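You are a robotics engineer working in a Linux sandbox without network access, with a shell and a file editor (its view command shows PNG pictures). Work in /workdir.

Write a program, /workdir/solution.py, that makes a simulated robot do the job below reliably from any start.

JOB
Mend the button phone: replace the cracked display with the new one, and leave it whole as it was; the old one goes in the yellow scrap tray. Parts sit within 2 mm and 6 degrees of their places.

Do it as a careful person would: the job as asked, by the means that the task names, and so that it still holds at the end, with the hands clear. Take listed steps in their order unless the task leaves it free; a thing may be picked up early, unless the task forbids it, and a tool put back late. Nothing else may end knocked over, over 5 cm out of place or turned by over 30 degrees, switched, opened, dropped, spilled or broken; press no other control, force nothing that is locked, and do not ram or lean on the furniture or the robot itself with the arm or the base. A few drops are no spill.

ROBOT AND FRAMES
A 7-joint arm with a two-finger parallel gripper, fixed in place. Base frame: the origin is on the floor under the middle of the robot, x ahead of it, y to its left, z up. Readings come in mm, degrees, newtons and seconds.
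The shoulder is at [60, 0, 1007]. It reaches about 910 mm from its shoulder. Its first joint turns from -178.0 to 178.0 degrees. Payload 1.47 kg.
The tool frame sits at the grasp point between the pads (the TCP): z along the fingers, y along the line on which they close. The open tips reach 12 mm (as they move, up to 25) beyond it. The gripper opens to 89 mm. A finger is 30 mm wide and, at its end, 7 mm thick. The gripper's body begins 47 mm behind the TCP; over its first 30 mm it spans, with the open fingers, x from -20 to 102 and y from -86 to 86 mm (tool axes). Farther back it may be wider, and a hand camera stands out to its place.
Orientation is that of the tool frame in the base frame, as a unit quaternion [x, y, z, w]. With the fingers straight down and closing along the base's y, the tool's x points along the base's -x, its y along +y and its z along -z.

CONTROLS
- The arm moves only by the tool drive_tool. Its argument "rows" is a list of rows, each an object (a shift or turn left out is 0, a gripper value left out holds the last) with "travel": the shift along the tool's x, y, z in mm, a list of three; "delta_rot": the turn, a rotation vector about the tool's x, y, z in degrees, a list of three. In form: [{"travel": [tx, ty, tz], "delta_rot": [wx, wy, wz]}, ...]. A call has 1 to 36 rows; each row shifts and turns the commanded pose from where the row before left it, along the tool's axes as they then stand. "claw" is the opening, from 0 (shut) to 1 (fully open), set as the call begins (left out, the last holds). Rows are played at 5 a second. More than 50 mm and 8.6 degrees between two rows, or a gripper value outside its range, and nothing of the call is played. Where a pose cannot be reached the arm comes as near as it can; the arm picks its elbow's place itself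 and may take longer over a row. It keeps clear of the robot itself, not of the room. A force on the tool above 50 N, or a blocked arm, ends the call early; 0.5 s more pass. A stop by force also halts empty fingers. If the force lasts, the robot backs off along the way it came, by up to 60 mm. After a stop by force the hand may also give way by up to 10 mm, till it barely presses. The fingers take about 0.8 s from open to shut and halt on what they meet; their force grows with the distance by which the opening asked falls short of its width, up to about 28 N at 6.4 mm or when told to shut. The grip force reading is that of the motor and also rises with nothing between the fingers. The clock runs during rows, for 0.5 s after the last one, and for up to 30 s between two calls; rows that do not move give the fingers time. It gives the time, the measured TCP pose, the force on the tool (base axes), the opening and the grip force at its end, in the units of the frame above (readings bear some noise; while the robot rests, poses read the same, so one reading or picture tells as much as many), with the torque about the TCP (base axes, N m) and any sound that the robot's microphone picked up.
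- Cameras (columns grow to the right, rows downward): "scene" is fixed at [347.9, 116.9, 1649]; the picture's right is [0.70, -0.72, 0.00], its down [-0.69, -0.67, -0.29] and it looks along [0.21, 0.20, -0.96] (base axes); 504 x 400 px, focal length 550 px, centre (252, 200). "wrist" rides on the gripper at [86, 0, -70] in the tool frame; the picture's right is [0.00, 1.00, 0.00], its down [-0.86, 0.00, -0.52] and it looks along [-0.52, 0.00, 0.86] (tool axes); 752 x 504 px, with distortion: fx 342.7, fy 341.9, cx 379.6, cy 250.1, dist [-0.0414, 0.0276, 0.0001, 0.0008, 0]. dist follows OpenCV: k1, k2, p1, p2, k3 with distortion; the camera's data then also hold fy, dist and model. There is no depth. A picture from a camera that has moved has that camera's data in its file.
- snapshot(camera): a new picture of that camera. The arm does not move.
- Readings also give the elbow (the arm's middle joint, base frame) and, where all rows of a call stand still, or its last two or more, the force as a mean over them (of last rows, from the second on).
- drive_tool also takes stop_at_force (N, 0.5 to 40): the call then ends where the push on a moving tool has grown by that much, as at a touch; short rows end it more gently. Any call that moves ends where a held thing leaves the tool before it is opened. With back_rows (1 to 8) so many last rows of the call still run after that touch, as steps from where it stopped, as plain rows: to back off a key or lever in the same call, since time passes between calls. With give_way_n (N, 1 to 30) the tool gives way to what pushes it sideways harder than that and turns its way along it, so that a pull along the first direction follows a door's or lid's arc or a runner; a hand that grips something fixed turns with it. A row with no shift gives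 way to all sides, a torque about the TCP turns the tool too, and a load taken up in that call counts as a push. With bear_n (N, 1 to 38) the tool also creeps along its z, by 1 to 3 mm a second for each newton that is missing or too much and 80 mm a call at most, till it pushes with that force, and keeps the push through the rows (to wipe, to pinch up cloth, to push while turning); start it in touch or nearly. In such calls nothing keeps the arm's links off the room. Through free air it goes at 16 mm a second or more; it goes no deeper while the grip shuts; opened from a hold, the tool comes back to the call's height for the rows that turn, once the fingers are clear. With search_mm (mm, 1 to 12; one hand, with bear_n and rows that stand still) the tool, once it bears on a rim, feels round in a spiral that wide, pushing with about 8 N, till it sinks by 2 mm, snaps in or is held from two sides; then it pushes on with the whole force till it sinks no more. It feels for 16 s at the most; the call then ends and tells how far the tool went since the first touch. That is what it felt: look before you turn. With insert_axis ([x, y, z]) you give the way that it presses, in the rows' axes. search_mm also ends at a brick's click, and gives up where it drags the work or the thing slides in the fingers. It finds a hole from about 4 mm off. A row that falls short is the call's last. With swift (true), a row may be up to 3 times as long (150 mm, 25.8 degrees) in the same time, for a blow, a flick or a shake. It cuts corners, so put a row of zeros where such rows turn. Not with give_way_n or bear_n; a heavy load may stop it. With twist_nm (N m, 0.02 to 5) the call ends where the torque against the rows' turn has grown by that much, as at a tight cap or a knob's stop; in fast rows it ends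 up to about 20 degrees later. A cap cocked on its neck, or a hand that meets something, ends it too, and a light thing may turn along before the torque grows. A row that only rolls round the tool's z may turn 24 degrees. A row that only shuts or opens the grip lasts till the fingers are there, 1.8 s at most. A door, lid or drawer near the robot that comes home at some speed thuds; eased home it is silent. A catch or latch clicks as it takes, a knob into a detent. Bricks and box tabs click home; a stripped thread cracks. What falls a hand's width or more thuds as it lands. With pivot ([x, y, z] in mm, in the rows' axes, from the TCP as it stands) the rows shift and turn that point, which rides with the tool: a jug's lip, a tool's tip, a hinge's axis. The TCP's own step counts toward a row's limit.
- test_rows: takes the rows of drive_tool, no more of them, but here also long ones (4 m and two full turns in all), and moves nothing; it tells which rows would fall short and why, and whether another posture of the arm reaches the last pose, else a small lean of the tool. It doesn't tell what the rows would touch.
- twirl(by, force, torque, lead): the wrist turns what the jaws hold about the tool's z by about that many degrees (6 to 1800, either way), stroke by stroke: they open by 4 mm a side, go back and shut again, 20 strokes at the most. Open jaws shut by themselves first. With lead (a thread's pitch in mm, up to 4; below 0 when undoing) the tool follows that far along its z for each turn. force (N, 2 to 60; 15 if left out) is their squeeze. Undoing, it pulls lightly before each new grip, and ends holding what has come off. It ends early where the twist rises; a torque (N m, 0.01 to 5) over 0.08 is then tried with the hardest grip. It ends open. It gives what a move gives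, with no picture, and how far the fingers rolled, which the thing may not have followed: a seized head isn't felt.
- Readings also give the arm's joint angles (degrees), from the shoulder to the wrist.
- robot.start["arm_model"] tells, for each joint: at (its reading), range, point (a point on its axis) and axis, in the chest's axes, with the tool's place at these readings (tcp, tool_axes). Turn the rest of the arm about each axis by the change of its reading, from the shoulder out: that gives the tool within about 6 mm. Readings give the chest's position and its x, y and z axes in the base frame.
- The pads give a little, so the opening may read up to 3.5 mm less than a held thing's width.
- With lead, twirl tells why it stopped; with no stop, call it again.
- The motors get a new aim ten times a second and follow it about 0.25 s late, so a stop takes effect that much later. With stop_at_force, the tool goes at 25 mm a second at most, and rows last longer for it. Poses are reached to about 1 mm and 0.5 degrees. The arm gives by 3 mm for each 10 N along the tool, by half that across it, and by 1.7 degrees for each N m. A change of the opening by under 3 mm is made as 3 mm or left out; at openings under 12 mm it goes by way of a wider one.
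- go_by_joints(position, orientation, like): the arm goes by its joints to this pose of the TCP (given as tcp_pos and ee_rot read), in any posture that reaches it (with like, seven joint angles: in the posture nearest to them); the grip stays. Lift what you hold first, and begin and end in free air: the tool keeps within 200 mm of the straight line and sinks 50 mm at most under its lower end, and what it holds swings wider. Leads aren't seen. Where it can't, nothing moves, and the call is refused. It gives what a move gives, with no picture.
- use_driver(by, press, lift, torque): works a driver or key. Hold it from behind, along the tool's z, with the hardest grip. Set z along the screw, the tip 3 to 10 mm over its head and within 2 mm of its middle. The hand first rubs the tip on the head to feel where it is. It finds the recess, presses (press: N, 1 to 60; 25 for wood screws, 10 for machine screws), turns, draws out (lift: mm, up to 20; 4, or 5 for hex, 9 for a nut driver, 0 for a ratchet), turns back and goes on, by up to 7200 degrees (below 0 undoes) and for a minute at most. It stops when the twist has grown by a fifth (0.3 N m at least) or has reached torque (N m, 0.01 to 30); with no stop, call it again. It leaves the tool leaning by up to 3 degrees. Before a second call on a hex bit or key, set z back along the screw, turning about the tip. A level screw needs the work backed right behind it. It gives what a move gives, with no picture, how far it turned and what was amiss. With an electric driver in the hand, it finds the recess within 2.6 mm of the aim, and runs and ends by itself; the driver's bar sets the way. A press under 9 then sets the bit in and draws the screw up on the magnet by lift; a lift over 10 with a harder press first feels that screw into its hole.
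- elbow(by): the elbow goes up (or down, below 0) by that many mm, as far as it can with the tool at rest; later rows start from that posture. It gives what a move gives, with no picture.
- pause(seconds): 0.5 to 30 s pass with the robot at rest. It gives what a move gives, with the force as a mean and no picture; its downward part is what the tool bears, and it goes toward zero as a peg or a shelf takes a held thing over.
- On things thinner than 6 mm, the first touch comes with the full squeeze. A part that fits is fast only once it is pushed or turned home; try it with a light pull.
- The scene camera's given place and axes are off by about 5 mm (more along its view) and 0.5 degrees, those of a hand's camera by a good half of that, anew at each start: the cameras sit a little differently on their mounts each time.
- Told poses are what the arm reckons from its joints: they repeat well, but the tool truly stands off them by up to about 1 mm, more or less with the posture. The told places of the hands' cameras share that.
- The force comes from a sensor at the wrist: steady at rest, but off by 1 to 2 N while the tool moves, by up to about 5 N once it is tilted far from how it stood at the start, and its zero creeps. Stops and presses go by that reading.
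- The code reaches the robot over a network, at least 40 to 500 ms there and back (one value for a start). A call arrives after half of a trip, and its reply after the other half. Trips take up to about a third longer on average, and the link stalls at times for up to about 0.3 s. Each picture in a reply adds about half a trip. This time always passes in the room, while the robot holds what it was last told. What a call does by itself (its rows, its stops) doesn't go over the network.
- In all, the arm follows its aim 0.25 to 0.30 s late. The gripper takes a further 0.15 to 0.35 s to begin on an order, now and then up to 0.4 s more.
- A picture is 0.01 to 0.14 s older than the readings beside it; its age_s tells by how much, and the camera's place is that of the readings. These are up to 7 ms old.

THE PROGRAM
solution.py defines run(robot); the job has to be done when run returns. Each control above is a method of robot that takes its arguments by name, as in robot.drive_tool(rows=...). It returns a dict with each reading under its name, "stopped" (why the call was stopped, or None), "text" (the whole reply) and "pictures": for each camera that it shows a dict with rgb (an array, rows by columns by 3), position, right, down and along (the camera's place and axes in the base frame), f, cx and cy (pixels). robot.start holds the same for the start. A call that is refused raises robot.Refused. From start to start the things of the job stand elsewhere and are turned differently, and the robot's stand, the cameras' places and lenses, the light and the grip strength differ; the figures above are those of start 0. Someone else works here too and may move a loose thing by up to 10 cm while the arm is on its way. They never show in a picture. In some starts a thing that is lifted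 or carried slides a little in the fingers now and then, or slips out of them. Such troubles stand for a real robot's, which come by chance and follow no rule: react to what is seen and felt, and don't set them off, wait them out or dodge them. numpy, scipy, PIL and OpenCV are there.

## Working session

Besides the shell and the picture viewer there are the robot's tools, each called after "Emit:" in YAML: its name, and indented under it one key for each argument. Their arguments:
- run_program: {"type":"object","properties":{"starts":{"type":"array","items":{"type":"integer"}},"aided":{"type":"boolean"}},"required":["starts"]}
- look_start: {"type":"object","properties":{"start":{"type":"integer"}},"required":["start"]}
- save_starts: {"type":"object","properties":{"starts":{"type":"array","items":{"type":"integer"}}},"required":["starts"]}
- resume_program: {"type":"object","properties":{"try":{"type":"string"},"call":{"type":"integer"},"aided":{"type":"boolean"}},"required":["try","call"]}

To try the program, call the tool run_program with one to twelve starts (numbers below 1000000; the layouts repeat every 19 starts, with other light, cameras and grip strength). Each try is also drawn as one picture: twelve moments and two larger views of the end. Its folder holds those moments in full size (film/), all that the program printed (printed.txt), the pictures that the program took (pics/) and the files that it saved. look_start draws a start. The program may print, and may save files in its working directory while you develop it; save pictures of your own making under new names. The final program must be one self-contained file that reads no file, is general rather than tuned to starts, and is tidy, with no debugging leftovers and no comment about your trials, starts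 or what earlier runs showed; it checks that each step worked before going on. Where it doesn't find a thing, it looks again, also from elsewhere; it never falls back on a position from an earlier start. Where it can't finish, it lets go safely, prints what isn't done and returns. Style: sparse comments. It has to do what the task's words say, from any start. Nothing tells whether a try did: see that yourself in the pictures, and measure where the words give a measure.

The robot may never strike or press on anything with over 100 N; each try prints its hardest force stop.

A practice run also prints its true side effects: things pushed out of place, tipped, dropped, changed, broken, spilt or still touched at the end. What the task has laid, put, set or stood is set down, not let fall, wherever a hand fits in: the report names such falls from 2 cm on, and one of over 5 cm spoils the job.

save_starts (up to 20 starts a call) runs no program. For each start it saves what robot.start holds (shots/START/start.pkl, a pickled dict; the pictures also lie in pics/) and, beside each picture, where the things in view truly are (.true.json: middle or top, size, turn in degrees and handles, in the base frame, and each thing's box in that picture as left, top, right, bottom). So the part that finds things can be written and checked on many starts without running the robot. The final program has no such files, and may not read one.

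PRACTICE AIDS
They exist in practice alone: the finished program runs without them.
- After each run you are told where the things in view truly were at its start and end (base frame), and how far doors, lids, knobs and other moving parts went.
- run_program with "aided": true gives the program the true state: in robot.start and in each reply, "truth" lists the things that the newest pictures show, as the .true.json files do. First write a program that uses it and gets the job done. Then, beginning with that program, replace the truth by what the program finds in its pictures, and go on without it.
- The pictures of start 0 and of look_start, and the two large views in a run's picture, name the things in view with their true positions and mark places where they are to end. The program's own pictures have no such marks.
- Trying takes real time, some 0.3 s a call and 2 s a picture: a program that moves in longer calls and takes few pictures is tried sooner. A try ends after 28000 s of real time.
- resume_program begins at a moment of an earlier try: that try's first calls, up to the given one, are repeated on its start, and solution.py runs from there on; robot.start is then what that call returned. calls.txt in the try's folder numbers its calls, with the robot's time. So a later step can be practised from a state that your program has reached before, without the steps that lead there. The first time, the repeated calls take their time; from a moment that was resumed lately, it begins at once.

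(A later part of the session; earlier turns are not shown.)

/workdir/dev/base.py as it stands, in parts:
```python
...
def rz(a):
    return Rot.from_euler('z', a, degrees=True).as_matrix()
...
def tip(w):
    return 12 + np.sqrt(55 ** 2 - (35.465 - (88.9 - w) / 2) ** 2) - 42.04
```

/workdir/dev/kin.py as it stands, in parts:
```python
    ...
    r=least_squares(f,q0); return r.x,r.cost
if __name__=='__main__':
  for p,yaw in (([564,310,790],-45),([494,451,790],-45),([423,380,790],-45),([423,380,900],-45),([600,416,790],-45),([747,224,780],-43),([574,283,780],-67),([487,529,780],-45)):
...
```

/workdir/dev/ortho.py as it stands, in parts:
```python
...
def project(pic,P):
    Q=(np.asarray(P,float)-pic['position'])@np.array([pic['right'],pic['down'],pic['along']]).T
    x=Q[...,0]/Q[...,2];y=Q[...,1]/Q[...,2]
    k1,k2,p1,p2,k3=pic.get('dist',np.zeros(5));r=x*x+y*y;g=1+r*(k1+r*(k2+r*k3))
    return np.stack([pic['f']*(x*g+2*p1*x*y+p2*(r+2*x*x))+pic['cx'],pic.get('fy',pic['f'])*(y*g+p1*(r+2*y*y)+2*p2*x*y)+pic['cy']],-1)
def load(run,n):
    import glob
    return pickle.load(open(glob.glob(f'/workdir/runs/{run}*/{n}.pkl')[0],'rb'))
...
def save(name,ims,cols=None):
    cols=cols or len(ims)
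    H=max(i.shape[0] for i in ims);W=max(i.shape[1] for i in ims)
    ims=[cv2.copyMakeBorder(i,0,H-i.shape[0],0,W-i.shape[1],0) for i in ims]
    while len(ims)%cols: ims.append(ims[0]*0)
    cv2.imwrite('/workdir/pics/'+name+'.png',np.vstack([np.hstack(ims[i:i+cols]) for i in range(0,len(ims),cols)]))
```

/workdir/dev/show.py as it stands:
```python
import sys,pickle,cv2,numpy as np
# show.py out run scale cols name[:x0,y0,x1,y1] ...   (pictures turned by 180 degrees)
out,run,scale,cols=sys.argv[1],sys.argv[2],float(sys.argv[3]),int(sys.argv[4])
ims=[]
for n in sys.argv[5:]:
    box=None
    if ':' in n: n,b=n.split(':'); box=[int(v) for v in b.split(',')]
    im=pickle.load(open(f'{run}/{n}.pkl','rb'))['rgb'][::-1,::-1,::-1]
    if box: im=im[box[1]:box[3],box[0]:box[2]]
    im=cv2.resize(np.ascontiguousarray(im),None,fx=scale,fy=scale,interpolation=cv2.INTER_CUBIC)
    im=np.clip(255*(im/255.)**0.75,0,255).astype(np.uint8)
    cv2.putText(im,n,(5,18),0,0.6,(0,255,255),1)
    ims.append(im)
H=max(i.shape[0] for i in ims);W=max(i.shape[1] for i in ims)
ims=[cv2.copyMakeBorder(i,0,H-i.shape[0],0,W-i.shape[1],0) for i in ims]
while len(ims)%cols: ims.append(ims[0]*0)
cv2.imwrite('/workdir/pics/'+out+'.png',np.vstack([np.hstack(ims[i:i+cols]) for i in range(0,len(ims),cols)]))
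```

Emit:
resume_program:
  try: "004_start0"
  call: 52
  aided: true

```text
start 0: the program ran to its end; ended at 173 s after 97 calls; force stops 0; side effects: none; picture: runs/006_start0/film.png
truly, at the start (base frame, mm): new display middle [689.0, 223.0, 753.0], turned -58.0 degrees; display bezel middle [582.0, 327.0, 769.0], turned -45.0 degrees; keypad middle [546.0, 292.0, 771.0], turned -45.0 degrees; front cover middle [564.0, 310.0, 768.0], turned -45.0 degrees; cracked display middle [579.0, 324.0, 768.0], turned -45.0 degrees; yellow scrap tray top [451.0, 423.0, 744.0], turned -45.0 degrees; scrap tray middle [451.0, 423.0, 751.0], turned -45.0 degrees; display rest middle [663.0, 162.0, 745.0], turned -58.0 degrees
truly, at the end (base frame, mm): new display middle [689.0, 223.0, 753.0], turned -58.0 degrees; display bezel middle [727.0, 158.0, 749.0], turned -58.0 degrees; earpiece middle [745.0, 170.0, 756.0], turned -58.0 degrees; keypad middle [597.0, 165.0, 756.0], turned -58.0 degrees; front cover middle [413.0, 285.0, 746.0], turned -45.0 degrees; cracked display middle [452.0, 422.0, 746.0], turned -45.0 degrees; yellow scrap tray top [451.0, 423.0, 744.0], turned -45.0 degrees; scrap tray middle [451.0, 423.0, 751.0], turned -45.0 degrees; button phone leaflet middle [678.0, 492.0, 873.0], turned -46.0 degrees; display rest middle [663.0, 162.0, 745.0], turned -58.0 degrees; round cell middle [834.0, 95.0, 776.0], turned -45.0 degrees; round cell middle [808.0, 68.0, 776.0], turned -45.0 degrees; round cell middle [860.0, 69.0, 776.0], turned -45.0 degrees; round cell middle [833.0, 42.0, 776.0], turned -45.0 degrees; torch lens middle [738.0, -19.0, 746.0], turned -45.0 degrees; round cell middle [885.0, 44.0, 776.0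], turned -45.0 degrees
.0 None [56, 43, -30, 91, 26, 53, 152] []
pull t 152.1 [579.0, 324.1, 796.3] F [0.3, -0.3, 0.0] M [0.04, 0.06, 0.0] w 34.0 13.4 None [56, 43, -30, 91, 26, 53, 152] []
pull t 152.9 [579.0, 324.0, 797.3] F [0.2, -0.2, -0.2] M [0.03, 0.05, 0.0] w 34.0 12.8 None [56, 43, -30, 91, 26, 53, 152] []
 err [ 0.2 -0.2  0.3] t 154.0 [579.0, 324.0, 815.3] F [0.4, -0.4, -0.5] M [0.07, 0.06, -0.01] w 34.0 12.8 None [56, 41, -31, 90, 24, 56, 152] []
    {'name': 'cracked display', 'centre': [579.0, 324.0, 792.0], 'size': [34.0, 44.0, 3.0], 'yaw': -45.0, 'tilt': 0, 'foot_top_z': [790.0, 794.0]}
 err [-0.3  0.9  0.2] t 155.8 [450.9, 423.7, 815.2] F [0.3, -0.2, -0.3] M [0.04, 0.06, -0.01] w 34.0 12.5 None [73, 34, -30, 101, 22, 51, 168] []
 err [ 0.3 -0.4 -0.6] t 156.8 [451.5, 422.4, 775.4] F [0.2, -0.3, -0.2] M [0.05, 0.03, -0.01] w 34.0 13.3 None [72, 38, -28, 102, 24, 46, 167] []
 err [ 0.3 -0.3  7.1] t 159.4 [451.5, 422.5, 769.1] F [0.4, -0.4, 0.4] M [0.07, 0.06, -0.01] w 34.0 13.4 stopped in row 10: the force on the tool changed by as much as was asked; the commanded pose now lies on the row's line, as far along as the tool got [72, 39, -28, 101, 24, 46, 166] ["stopped in row 10: the force on the tool changed by as much as was asked; the commanded pose now lies on the row's line, as far along as the tool got"]
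grip 44 t 160.7 [451.5, 422.4, 769.1] F [0.3, -0.4, 0.0] M [0.06, 0.06, 0.0] w 44.3 0.0 None [72, 39, -28, 102, 24, 46, 166] ['mean force: [0.4, -0.34, 0.09]']
 err [-0.1 -0.1 -0.4] t 161.7 [451.1, 422.7, 814.6] F [0.4, 0.0, -0.5] M [0.01, 0.07, 0.0] w 44.3 0.0 None [73, 34, -30, 101, 22, 50, 169] []
    {'name': 'cracked display', 'centre': [452.0, 422.0, 746.0], 'size': [34.0, 44.0, 3.0], 'yaw': -45.0, 'tilt': 0, 'foot_top_z': [744.0, 747.0]}
grip 89 t 163.6 [451.1, 422.9, 814.5] F [0.4, -0.4, -0.4] M [0.04, 0.07, -0.01] w 88.4 0.0 None [73, 34, -30, 101, 22, 50, 169] ['mean force: [0.46, -0.42, -0.35]']
e1 err [-0.4 -0.6 -1.1] t 165.2 [582.3, 327.5, 790.9] F [0.4, -0.5, -0.7] M [0.04, 0.06, -0.01] w 88.4 0.0 None [54, 44, -29, 89, 25, 54, 152] []
e2 err [0.1 0.3 1. ] t 168.5 [573.2, 315.3, 798.9] F [0.3, -0.1, -0.1] M [0.01, 0.03, 0.0] w 88.4 0.0 None [25, 44, -2, 83, 27, 66, 54] []
e3 err [-0.2  0.4  0.4] t 170.2 [517.4, 385.1, 792.4] F [0.5, 0.1, -0.2] M [0.01, 0.1, 0.01] w 88.4 0.0 None [50, 37, -11, 96, 9, 48, 79] []
 err [ 0.2 -0.2 -0.8] t 173.4 [579.0, 324.0, 829.2] F [0.6, -0.4, -0.4] M [0.06, 0.08, 0.0] w 88.4 0.1 None [56, 40, -31, 89, 23, 58, 153] []
```

```bash
cd /workdir; sed -E 's/stopped in row ([0-9]+): the force on the tool changed by as much as was asked; the commanded pose now lies on the row.s line, as far along as the tool got/TOUCH\1/g' runs/006_start0/printed.txt | cut -c1-260| head -62; python3 dev/show.py a runs/006_start0 1 2 kheld kover bheld bover; python3 dev/show.py b runs/006_start0 1 2 brel bput dlift dput;  python3 dev/show.py c runs/006_start0 2.5 1 b2:100,160,680,300 d2:100,160,680,300 e2:100,160,680,300; python3 dev/show.py d runs/006_start0 2.2 3 b1:260,100,490,504 d1:260,100,490,504 e1:260,100,490,504
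```

```text
grip 48 t 73.7 [582.5, 328.6, 830.4] F [0.0, -0.1, -0.1] M [0.01, 0.02, 0.0] w 48.1 0.1 None [59, 42, -35, 88, 27, 59, 151] ['mean force: [0.04, -0.1, -0.07]']
 err [-0.3 -0.   0.1] t 74.8 [543.8, 289.5, 811.4] F [0.1, -0.2, 0.0] M [0.04, 0.04, 0.0] w 48.1 0.2 None [63, 35, -37, 104, 27, 50, 148] []
 err [-0.  -0.1 -0.2] t 76.0 [544.1, 289.4, 803.1] F [0.0, -0.1, -0.1] M [0.01, 0.01, 0.0] w 48.1 0.1 None [63, 36, -36, 104, 27, 50, 148] []
 err [ 0.3 -0.1  0.3] t 77.5 [544.4, 289.4, 791.5] F [0.2, -0.2, 0.2] M [0.02, 0.04, 0.0] w 48.1 0.1 None [62, 37, -36, 104, 28, 48, 148] []
grip 36.5 t 78.8 [544.4, 289.4, 791.6] F [0.1, -0.1, 0.2] M [0.01, 0.02, 0.0] w 39.9 10.8 None [62, 37, -36, 104, 28, 48, 148] ['mean force: [0.16, -0.14, 0.24]']
pull t 80.0 [544.4, 289.2, 792.6] F [0.4, -0.2, 0.0] M [0.03, 0.06, 0.0] w 39.9 10.8 None [62, 37, -36, 104, 28, 48, 148] []
pull t 80.8 [544.3, 289.4, 793.8] F [0.1, -0.2, -0.2] M [0.02, 0.01, 0.0] w 39.9 10.9 None [62, 36, -36, 104, 28, 48, 148] []
pull t 81.7 [544.2, 289.4, 794.7] F [0.2, -0.2, -0.1] M [0.03, 0.03, -0.01] w 39.9 10.6 None [62, 36, -36, 104, 28, 48, 148] []
pull t 82.5 [544.2, 289.4, 795.8] F [0.2, -0.4, -0.1] M [0.06, 0.03, -0.01] w 39.9 11.3 None [62, 36, -36, 104, 28, 48, 148] []
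pull t 83.3 [544.3, 289.4, 796.8] F [0.2, -0.5, 0.0] M [0.07, 0.05, -0.01] w 39.9 10.9 None [62, 36, -36, 104, 28, 49, 148] []
 err [-0.3 -0.2  0.2] t 84.4 [543.8, 289.3, 815.2] F [0.2, -0.2, -0.1] M [0.03, 0.04, -0.01] w 39.9 11.1 None [63, 34, -37, 104, 26, 51, 149] []
    {'name': 'keypad', 'centre': [546.0, 291.0, 794.0], 'size': [40.0, 53.0, 10.0], 'yaw': -45.0, 'tilt': 0, 'foot_top_z': [789.0, 799.0]}
    {'name': 'display bezel', 'centre': [582.0, 327.0, 769.0], 'size': [37.0, 56.0, 5.0], 'yaw': -45.0, 'tilt': 0, 'foot_top_z': [766.0, 771.0]}
 err [0.7 0.6 0.5] t 86.1 [595.5, 164.2, 815.5] F [-0.4, -0.1, -0.5] M [0.03, -0.04, -0.01] w 39.9 11.3 None [54, 36, -42, 105, 30, 52, 145] []
 err [ 0.5 -0.9 -0.5] t 86.9 [595.3, 162.7, 781.5] F [0.6, -0.2, -0.7] M [0.01, 0.1, -0.02] w 39.9 10.5 None [52, 39, -40, 105, 32, 48, 144] []
 err [-0.9 -0.1  6.6] t 89.1 [593.9, 163.5, 776.6] F [-0.1, -0.3, 0.2] M [0.06, 0.04, 0.0] w 39.9 11.5 TOUCH7 [52, 39, -39, 106, 33, 47, 144] ["TOUCH7"]
grip 50 t 90.6 [593.9, 163.5, 776.5] F [0.2, -0.3, -0.1] M [0.05, 0.03, 0.0] w 50.4 0.2 None [52, 39, -39, 106, 33, 47, 144] ['mean force: [0.11, -0.34, -0.04]']
 err [0.7 0.3 0.5] t 91.5 [595.5, 163.9, 815.5] F [0.2, 0.0, -0.3] M [-0.01, 0.02, 0.0] w 50.4 0.1 None [53, 35, -42, 105, 30, 51, 146] []
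    {'name': 'keypad', 'centre': [597.0, 165.0, 756.0], 'size': [40.0, 53.0, 10.0], 'yaw': -58.0, 'tilt': 0, 'foot_top_z': [751.0, 761.0]}
grip 89 t 93.3 [595.1, 163.8, 815.3] F [0.3, -0.1, -0.1] M [0.02, 0.04, -0.01] w 88.8 0.1 None [53, 35, -42, 105, 30, 51, 146] ['mean force: [0.23, -0.13, -0.02]']
b1 err [-0.6  0.4 -0.1] t 94.9 [582.1, 328.5, 791.9] F [0.1, 0.0, -0.2] M [0.0, 0.03, -0.01] w 88.8 0.0 None [58, 45, -34, 89, 29, 55, 150] []
b2 err [ 1.2 -1.  -0.4] t 98.1 [574.3, 314.0, 797.5] F [-0.1, 0.1, -0.6] M [0.0, -0.01, -0.01] w 88.8 0.0 None [30, 44, -9, 82, 32, 67, 52] []
 err [-0.2  0.9  0.1] t 101.3 [578.6, 325.1, 830.1] F [0.0, 0.1, -0.3] M [-0.02, 0.01, 0.0] w 88.8 0.0 None [58, 41, -34, 89, 25, 58, 152] []
grip 44 t 103.1 [578.9, 325.0, 830.3] F [0.0, -0.1, -0.3] M [0.01, 0.0, -0.01] w 44.1 0.1 None [58, 41, -34, 89, 25, 58, 152] ['mean force: [0.06, -0.03, -0.24]']
 err [-0.4  0.1  0.6] t 103.9 [578.4, 324.3, 814.0] F [-0.1, -0.6, -0.3] M [0.08, 0.0, -0.01] w 44.1 0.1 None [58, 42, -33, 90, 26, 56, 152] []
 err [ 0.   0.  -1.1] t 105.2 [578.8, 324.2, 804.3] F [0.2, -0.1, 0.1] M [0.02, 0.03, -0.01] w 44.1 0.1 None [57, 43, -32, 90, 26, 55, 151] []
 err [-0.3  0.2  0.6] t 106.6 [578.5, 324.4, 793.6] F [0.0, -0.4, -0.1] M [0.05, 0.01, -0.01] w 44.1 0.1 None [57, 44, -32, 91, 27, 53, 151] []
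touch, tip 23.4 err [ 0.4 -0.1  3.6] t 108.5 [578.9, 324.3, 789.2] F [0.1, -0.1, 0.3] M [0.02, 0.06, -0.01] w 44.1 0.0 TOUCH7 [57, 44, -32, 91, 27, 52, 151] ["TOUCH7"]
 err [ 0.1 -0.1  0.3] t 109.3 [579.0, 324.2, 791.0] F [-0.1, 0.0, -0.1] M [-0.01, -0.01, 0.01] w 44.1 0.2 None [57, 44, -32, 91, 27, 53, 151] []
grip 33.5 t 111.3 [579.1, 324.2, 791.1] F [0.0, 0.0, -0.2] M [-0.01, 0.0, 0.0] w 36.8 11.0 None [57, 44, -32, 91, 27, 53, 151] ['mean force: [0.03, -0.06, -0.17]']
pull t 112.3 [579.0, 324.1, 791.8] F [-0.1, -0.1, -0.4] M [0.01, 0.0, 0.0] w 36.8 11.0 None [57, 44, -32, 91, 27, 53, 151] []
pull t 113.1 [579.2, 324.2, 793.1] F [-0.1, -0.3, -0.5] M [0.03, -0.01, 0.0] w 36.8 11.3 None [57, 44, -32, 91, 27, 53, 151] []
pull t 113.9 [579.2, 324.1, 794.1] F [0.0, -0.3, -0.3] M [0.04, 0.0, 0.0] w 36.8 11.1 None [57, 44, -32, 91, 27, 53, 151] []
pull t 114.8 [579.2, 324.2, 795.1] F [0.0, -0.3, -0.4] M [0.05, 0.02, 0.0] w 36.8 11.1 None [57, 43, -32, 91, 27, 53, 151] []
pull t 115.6 [579.0, 324.1, 796.3] F [0.1, -0.1, -0.4] M [0.02, 0.03, -0.01] w 36.8 10.8 None [57, 43, -32, 91, 27, 53, 151] []
pull t 116.5 [579.1, 324.4, 797.2] F [0.2, -0.2, -0.5] M [0.03, 0.05, -0.01] w 36.8 11.1 None [57, 43, -32, 91, 27, 53, 151] []
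 err [-0.4  0.  -0.1] t 117.5 [578.4, 324.2, 814.9] F [-0.2, 0.0, -0.2] M [-0.01, -0.02, -0.01] w 36.8 11.1 None [57, 42, -33, 90, 26, 56, 152] []
    {'name': 'earpiece', 'centre': [598.0, 343.0, 795.0], 'size': [14.0, 7.0, 3.0], 'yaw': -45.0, 'tilt': 1, 'foot_top_z': [793.0, 797.0]}
    {'name': 'display bezel', 'centre': [582.0, 327.0, 792.0], 'size': [37.0, 56.0, 5.0], 'yaw': -45.0, 'tilt': 1, 'foot_top_z': [790.0, 795.0]}
    {'name': 'cracked display', 'centre': [579.0, 324.0, 768.0], 'size': [34.0, 44.0, 3.0], 'yaw': -45.0, 'tilt': 0, 'foot_top_z': [766.0, 769.0]}
 err [ 0.1 -0.5 -0.9] t 119.7 [723.7, 155.1, 814.1] F [0.5, -0.4, -0.4] M [0.05, 0.07, 0.0] w 36.8 11.0 None [31, 57, -33, 63, 30, 68, 148] []
 err [0.9 1.2 2.2] t 121.3 [724.5, 156.8, 784.2] F [-0.2, -0.4, -0.4] M [0.06, -0.03, 0.0] w 36.8 10.5 None [31, 60, -32, 63, 30, 65, 148] []
 err [-0.4  0.5  6.8] t 124.2 [723.2, 156.1, 774.8] F [0.0, -0.3, -0.2] M [0.05, 0.0, -0.01] w 36.8 10.9 TOUCH11 [32, 60, -32, 64, 30, 64, 148] ["TOUCH11"]
grip 48 t 126.2 [722.7, 155.3, 773.7] F [0.3, -0.1, -0.1] M [0.02, 0.05, -0.01] w 48.3 0.1 None [32, 60, -32, 64, 30, 63, 148] ['mean force: [-0.01, -0.36, -0.24]']
 err [0.8 0.9 1. ] t 127.3 [724.4, 156.5, 816.0] F [-0.1, -0.1, 0.0] M [0.03, -0.01, -0.01] w 48.3 0.1 None [31, 57, -32, 62, 29, 68, 148] []
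    {'name': 'earpiece', 'centre': [745.0, 170.0, 756.0], 'size': [14.0, 7.0, 3.0], 'yaw': -58.0, 'tilt': 9, 'foot_top_z': [754.0, 758.0]}
    {'name': 'display bezel', 'centre': [727.0, 158.0, 749.0], 'size': [37.0, 56.0, 5.0], 'yaw': -58.0, 'tilt': 9, 'foot_top_z': [743.0, 756.0]}
grip 89 t 129.0 [723.7, 155.5, 814.9] F [0.1, -0.2, -0.3] M [0.04, 0.02, -0.01] w 88.4 0.1 None [31, 57, -32, 62, 29, 68, 148] ['mean force: [0.07, -0.18, -0.32]']
d1 err [ 1.  -0.7  1.6] t 130.7 [583.7, 327.4, 793.6] F [0.3, -0.7, 0.1] M [0.09, 0.03, 0.0] w 88.4 0.0 None [56, 44, -30, 89, 26, 53, 152] []
d2 err [-0.5  0.2 -0.7] t 133.9 [572.6, 315.2, 797.2] F [0.5, -0.3, -0.3] M [0.03, 0.07, -0.01] w 88.4 0.1 None [26, 44, -3, 82, 28, 67, 54] []
d3 err [ 0.3  1.2 -0.5] t 135.6 [517.9, 385.9, 791.5] F [0.2, -0.1, -0.3] M [0.03, 0.04, 0.0] w 88.4 0.1 None [52, 38, -14, 95, 12, 49, 78] []
 err [ 0.3 -0.6  0.3] t 138.8 [579.1, 323.6, 830.3] F [-0.2, -0.5, -0.3] M [0.07, -0.02, -0.01] w 88.4 0.0 None [57, 40, -32, 89, 24, 58, 153] []
grip 42 t 140.4 [579.1, 323.6, 830.6] F [0.0, -0.4, -0.2] M [0.07, 0.02, -0.01] w 42.0 0.1 None [57, 40, -32, 89, 24, 57, 153] ['mean force: [-0.01, -0.44, -0.22]']
 err [ 0.   0.5 -0. ] t 141.3 [578.8, 324.7, 813.6] F [0.6, -0.3, 0.4] M [0.06, 0.1, 0.0] w 42.0 0.1 None [57, 42, -31, 90, 24, 56, 153] []
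 err [-0.8  0.1 -0.7] t 142.5 [578.0, 324.3, 804.9] F [-0.1, -0.2, 0.0] M [0.03, 0.0, 0.0] w 42.0 0.1 None [56, 42, -31, 90, 25, 55, 152] []
 err [ 0.4 -0.3  0.1] t 143.9 [578.9, 323.9, 793.4] F [0.1, -0.3, -0.1] M [0.03, 0.02, -0.01] w 42.0 0.0 None [56, 43, -30, 91, 26, 53, 152] []
touch, tip 23.6 err [0.2 0.1 4.5] t 145.7 [579.1, 324.0, 789.9] F [0.1, -0.5, 0.1] M [0.08, 0.03, -0.01] w 42.0 0.7 TOUCH6 [56, 43, -30, 91, 26, 52, 151] ["TOUCH6"]
 err [-0.2  0.  -0.4] t 146.6 [578.9, 324.0, 790.7] F [0.1, -0.5, -0.1] M [0.07, 0.01, 0.0] w 42.0 0.1 None [56, 43, -30, 91, 26, 52, 152] []
grip 30.5 t 147.8 [578.7, 324.5, 791.0] F [0.4, -0.6, -0.1] M [0.1, 0.05, -0.01] w 34.0 12.6 None [56, 43, -30, 91, 26, 52, 152] ['mean force: [0.24, -0.49, 0.08]']
pull t 148.7 [578.9, 324.1, 792.0] F [0.3, -0.6, -0.1] M [0.08, 0.06, -0.01] w 34.0 13.1 None [56, 43, -30, 91, 26, 52, 152] []
pull t 149.6 [579.0, 324.1, 793.1] F [0.3, -0.2, -0.1] M [0.03, 0.05, -0.01] w 34.0 13.5 None [56, 43, -30, 91, 26, 53, 152] []
pull t 150.4 [578.7, 324.2, 794.2] F [0.4, -0.4, -0.2] M [0.04, 0.05, 0.0] w 34.0 13.3 None [56, 43, -30, 91, 26, 53, 152] []
```

View /workdir/pics/a.png

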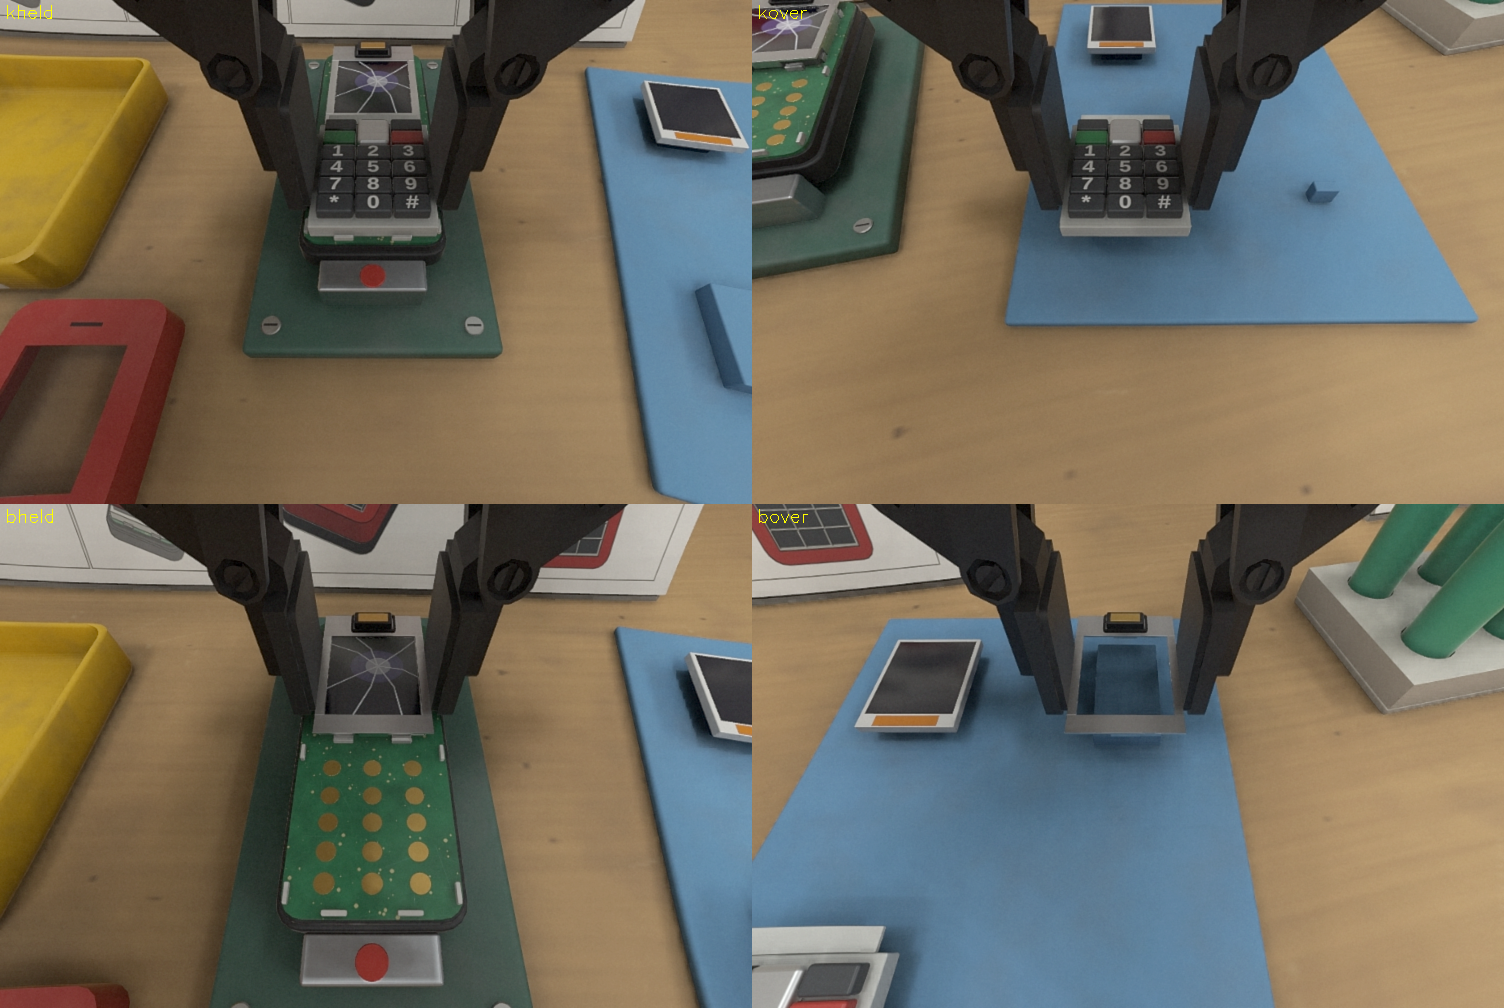

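View /workdir/pics/b.png

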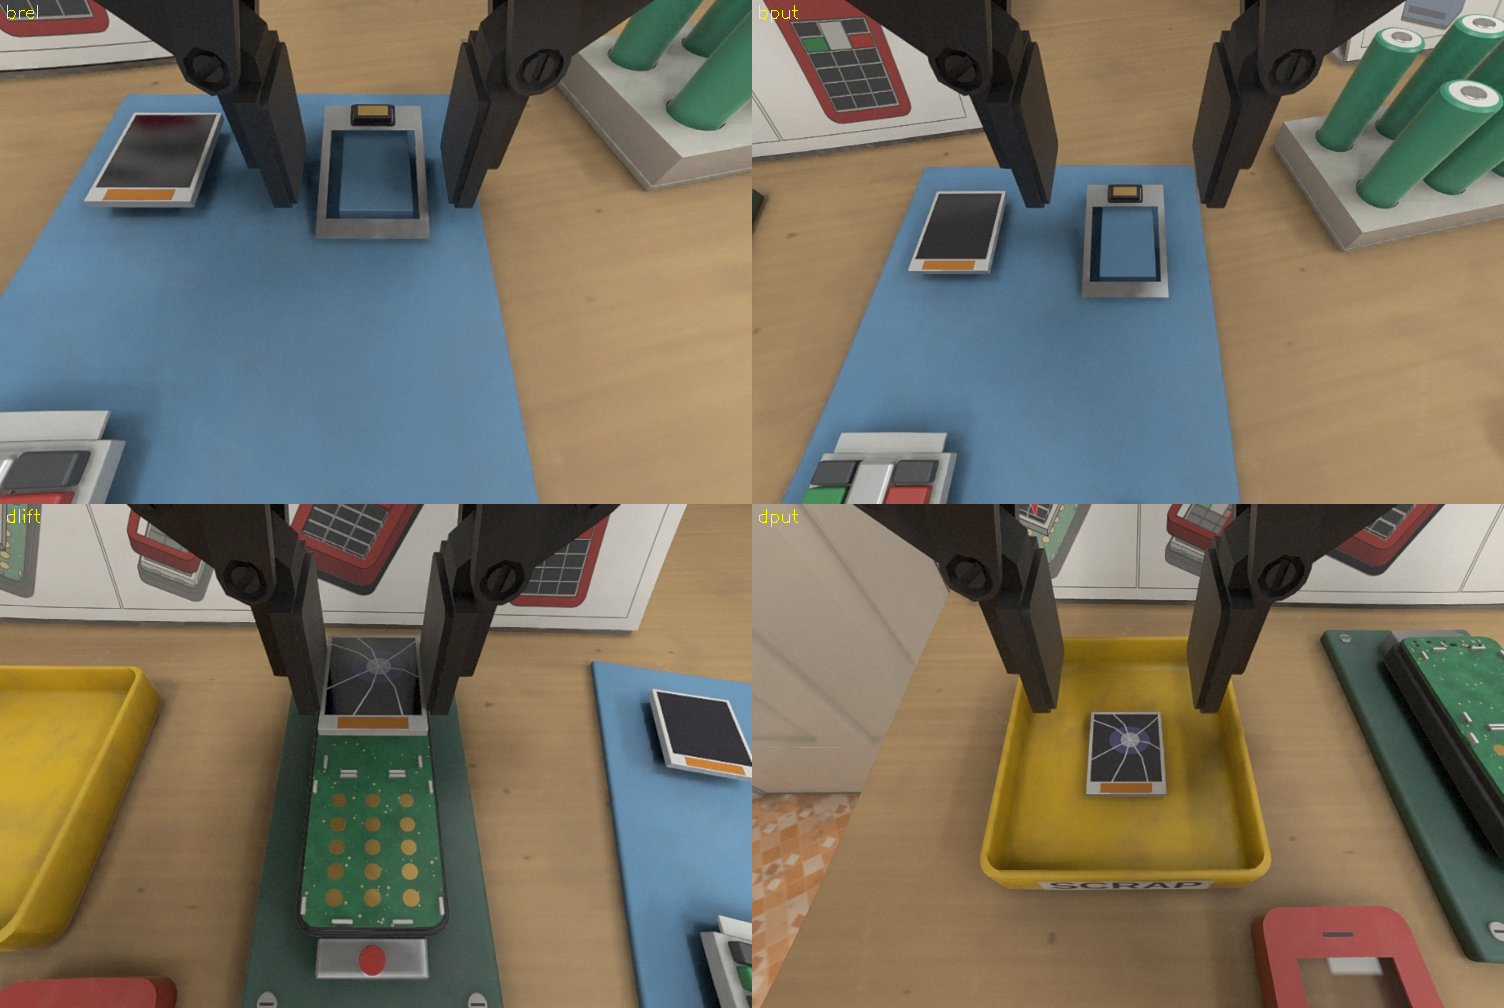

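View /workdir/pics/c.png

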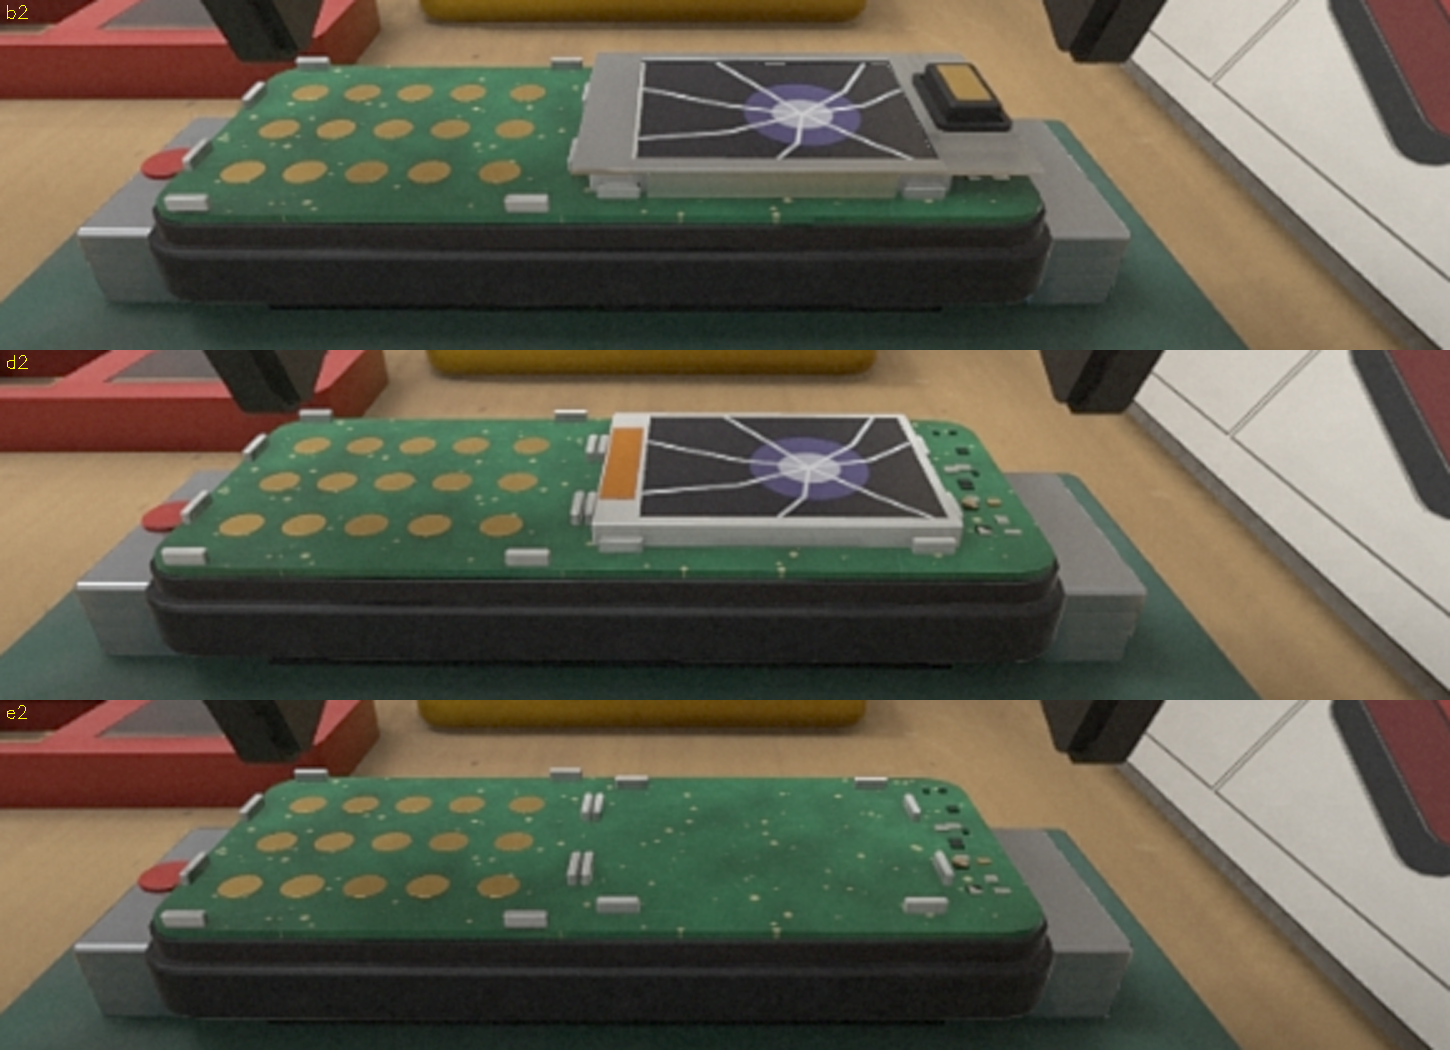

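View /workdir/pics/d.png

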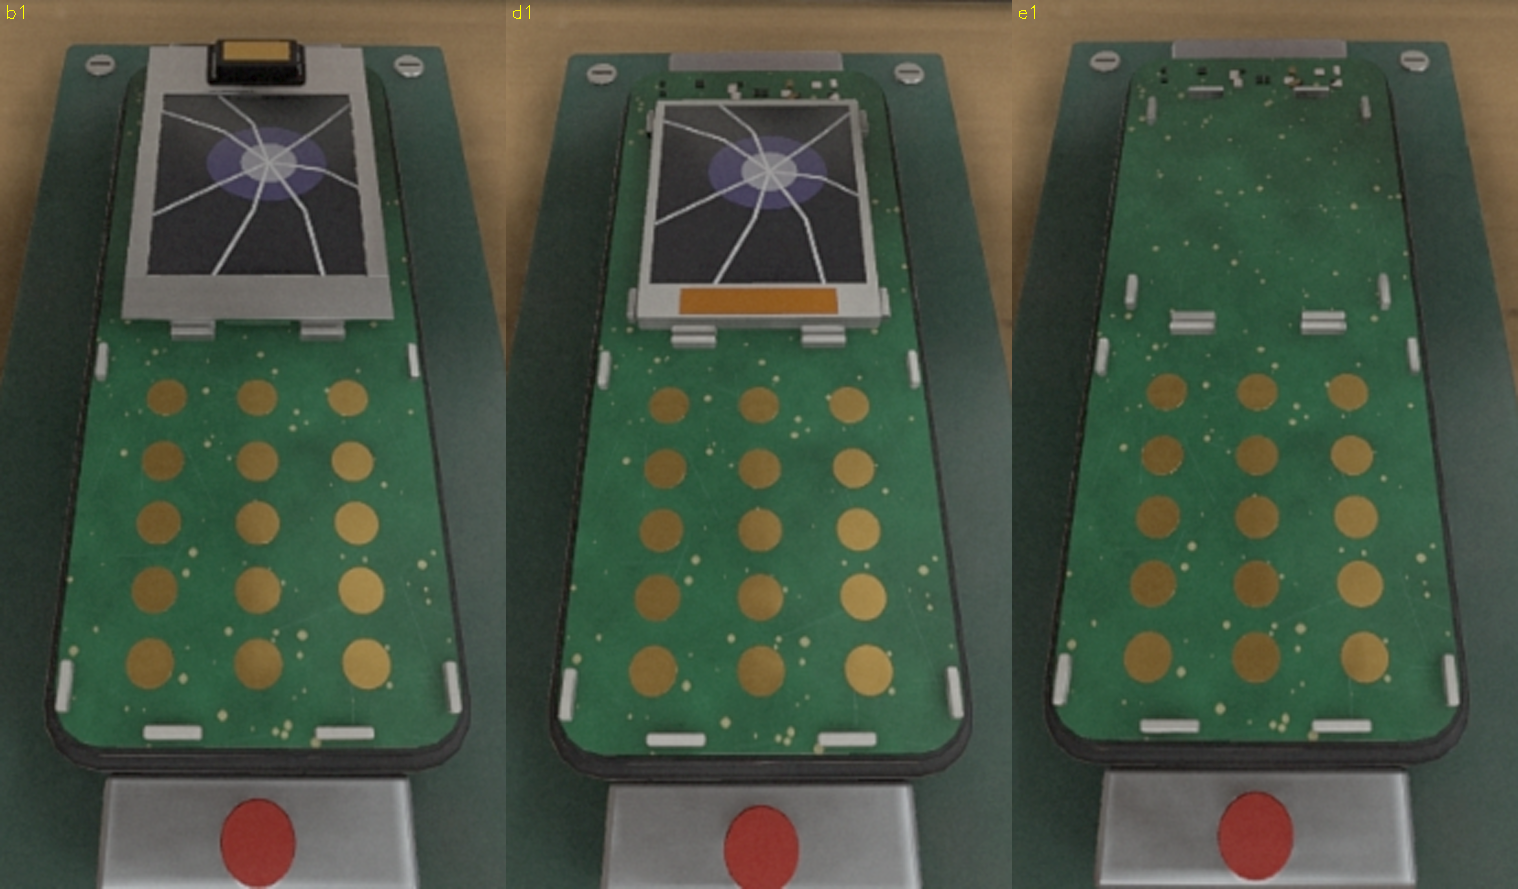

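```bash
cd /workdir/dev; cat > ba.py <<'EOF'
from ortho import *
from scipy.spatial.transform import Rotation as Rot
from scipy.optimize import least_squares
from scipy import ndimage as ni
C=np.array([564.3,309.7,0]);Y=-45
def corr(pic,x):
    A=np.array([pic['right'],pic['down'],pic['along']]).T
    q=dict(pic);q['position']=pic['position']+A@x[:3];B=A@Rot.from_rotvec(np.radians(x[3:6])).as_matrix()
    q['right'],q['down'],q['along']=B.T
    return q
def patch(pic,p,r,s=10):
    X,Yy=np.meshgrid(np.arange(-r,r+.01,1/s),np.arange(-r,r+.01,1/s))
    L=np.stack([X+p[0],Yy+p[1],X*0+p[2]],-1)
    uv=project(pic,L@rz(Y).T+C).astype(np.float32)
    if uv.min()<0 or uv[...,0].max()>751 or uv[...,1].max()>503: return None,None
    return cv2.remap(pic['rgb'].astype(np.float32),uv[...,0],uv[...,1],cv2.INTER_LINEAR),L
if __name__=='__main__':
    names=['b1','b2','d1','d2','d3','e1','e2','e3','bheld','dlift','blift','dpre']
    pics=[load('006',n) for n in names]
    pts=np.array([[x,y,766.] for x in(-10,0,10) for y in(-13.5,-22,-29.5,-37.5,-45)])
    x=np.r_[0,0,5.,0,0,0]
    for it in range(4):
        obs=[]
        for i,pic in enumerate(pics):
            q=corr(pic,x)
            for j,p in enumerate(pts):
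                im,L=patch(q,p,6 if it==0 else 4)
                if im is None: continue
                f=(im[...,0]-im[...,1]);lo,hi=np.percentile(f,[20,93])
                if hi-lo<20: continue
                lab,n=ni.label(f>(lo+hi)/2);k=np.argmax(np.bincount(lab.ravel())[1:])+1;m=lab==k
                if m[0].any() or m[-1].any() or m[:,0].any() or m[:,-1].any() or m.sum()<1000: continue
                obs.append((i,j,project(q,L[m].mean(0)@rz(Y).T+C),np.sqrt(m.sum()/np.pi)/10))
        def f(v):
            P=np.c_[v[6:36].reshape(-1,2),np.full(15,765.8)]@rz(Y).T+C;e=v[36:].reshape(-1,6)
            qs=[corr(p,v[:6]+e[i]) for i,p in enumerate(pics)]
            return np.r_[np.concatenate([(project(qs[i],P[j])-uv)/.1 for i,j,uv,_ in obs]),(e/[.15,.15,.15,.03,.03,.03]).ravel(),v[:6]/[4,4,8,.5,.5,.5]]
        r=least_squares(f,np.r_[x,pts[:,:2].ravel(),np.zeros(6*len(pics))],loss='soft_l1');x=r.x[:6];pts[:,:2]=r.x[6:36].reshape(-1,2)
        print(len(obs),np.round(x,2),np.std(r.fun[:2*len(obs)])*.1,np.median([o[3] for o in obs]),np.sqrt(np.diag(np.linalg.inv(r.jac.T@r.jac)))[:6].round(2))
    print(pts.round(2));print(r.x[36:].reshape(-1,6).round(2))
    np.save('x0.npy',x)
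EOF
python3 ba.py
```

```text
130 [ 0.07 -1.26  7.31 -0.02  0.26 -0.  ] 0.03151252052002478 2.72597582669796 [0.24 0.23 0.25 0.13 0.11 0.08]
170 [ 0.26 -1.41  7.34 -0.09  0.18  0.06] 0.03753277697549484 2.6414679072721463 [0.17 0.09 0.24 0.03 0.07 0.07]
170 [ 0.27 -1.41  7.35 -0.09  0.18  0.06] 0.03804326620021795 2.640262583044538 [0.17 0.09 0.25 0.03 0.07 0.07]
170 [ 0.28 -1.41  7.35 -0.09  0.18  0.07] 0.03810745840228064 2.6396597145395804 [0.17 0.09 0.24 0.03 0.07 0.07]
[[-12.79 -13.52 766.  ]
 [-12.81 -22.49 766.  ]
 [-12.83 -30.47 766.  ]
 [-12.85 -38.41 766.  ]
 [-12.86 -46.37 766.  ]
 [ -0.88 -13.55 766.  ]
 [ -0.88 -22.54 766.  ]
 [ -0.92 -30.46 766.  ]
 [ -0.91 -38.42 766.  ]
 [ -0.93 -46.38 766.  ]
 [ 11.06 -13.56 766.  ]
 [ 11.04 -22.53 766.  ]
 [ 11.03 -30.5  766.  ]
 [ 11.02 -38.46 766.  ]
 [ 11.   -46.4  766.  ]]
[[-0.04  0.03  0.14 -0.   -0.   -0.  ]
 [-0.1   0.08  0.01 -0.   -0.    0.01]
 [-0.3   0.08 -0.14 -0.01 -0.02  0.  ]
 [ 0.09 -0.09 -0.23 -0.    0.    0.01]
 [-0.12  0.02 -0.03 -0.   -0.   -0.  ]
 [ 0.17 -0.39  0.09  0.01  0.01  0.01]
 [ 0.03  0.2  -0.03 -0.01  0.   -0.  ]
 [ 0.03  0.01  0.   -0.   -0.    0.  ]
 [ 0.1   0.04  0.01  0.    0.   -0.  ]
 [-0.01 -0.33 -0.04  0.01 -0.   -0.  ]
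 [ 0.14  0.03  0.12 -0.    0.01  0.  ]
 [-0.08 -0.05  0.04  0.01  0.   -0.02]]
```

```bash
cd /workdir/dev; cat > fing.py <<'EOF'
from ba import *
x=np.load('x0.npy')
def toolpic(pic,x):
    q=corr(pic,x);R=pic['R']
    q['position']=R.T@(q['position']-pic['tcp'])
    for k in('right','down','along'):q[k]=R.T@q[k]
    return q
from base import tip
def face(q,w,side,dy=0,s=14):
    X,Z=np.meshgrid(np.arange(-25,25,1/s),np.arange(-45,8,1/s))
    P=np.stack([X,X*0+side*(w/2+dy),Z+tip(w)],-1);uv=project(q,P).astype(np.float32)
    im=cv2.remap(q['rgb'][...,::-1],uv[...,0],uv[...,1],cv2.INTER_CUBIC)
    im=np.clip(255*(im/255.)**0.55,0,255).astype(np.uint8);o=im.copy()
    for v in range(-25,25,5):cv2.line(o,(int((v+25)*s),0),(int((v+25)*s),999),(0,255,255) if v else (0,0,255))
    for v in range(-45,8,5):cv2.line(o,(0,int((v+45)*s)),(999,int((v+45)*s)),(0,255,255) if v else (0,0,255))
    return cv2.addWeighted(im,.7,o,.3,0)
if __name__=='__main__':
  ims=[]
  for run,n,w in(('003','mat2',88.8),):
    for dx in (0,-.9):
      q=toolpic(load(run,n),x+[dx,0,0,0,0,0]);print(q['position'])
      ims+=[face(q,w,1),face(q,w,-1)]
  save('a',ims,2)
EOF
python3 fing.py; cd ..; python3 dev/show.py b runs/003_start0 5 2 mat2:120,50,260,200 mat2:490,50,630,200
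```

```text
[ 84.72764795   0.96900033 -63.25805424]
[ 8.47269579e+01  6.89822144e-02 -6.32590109e+01]
```

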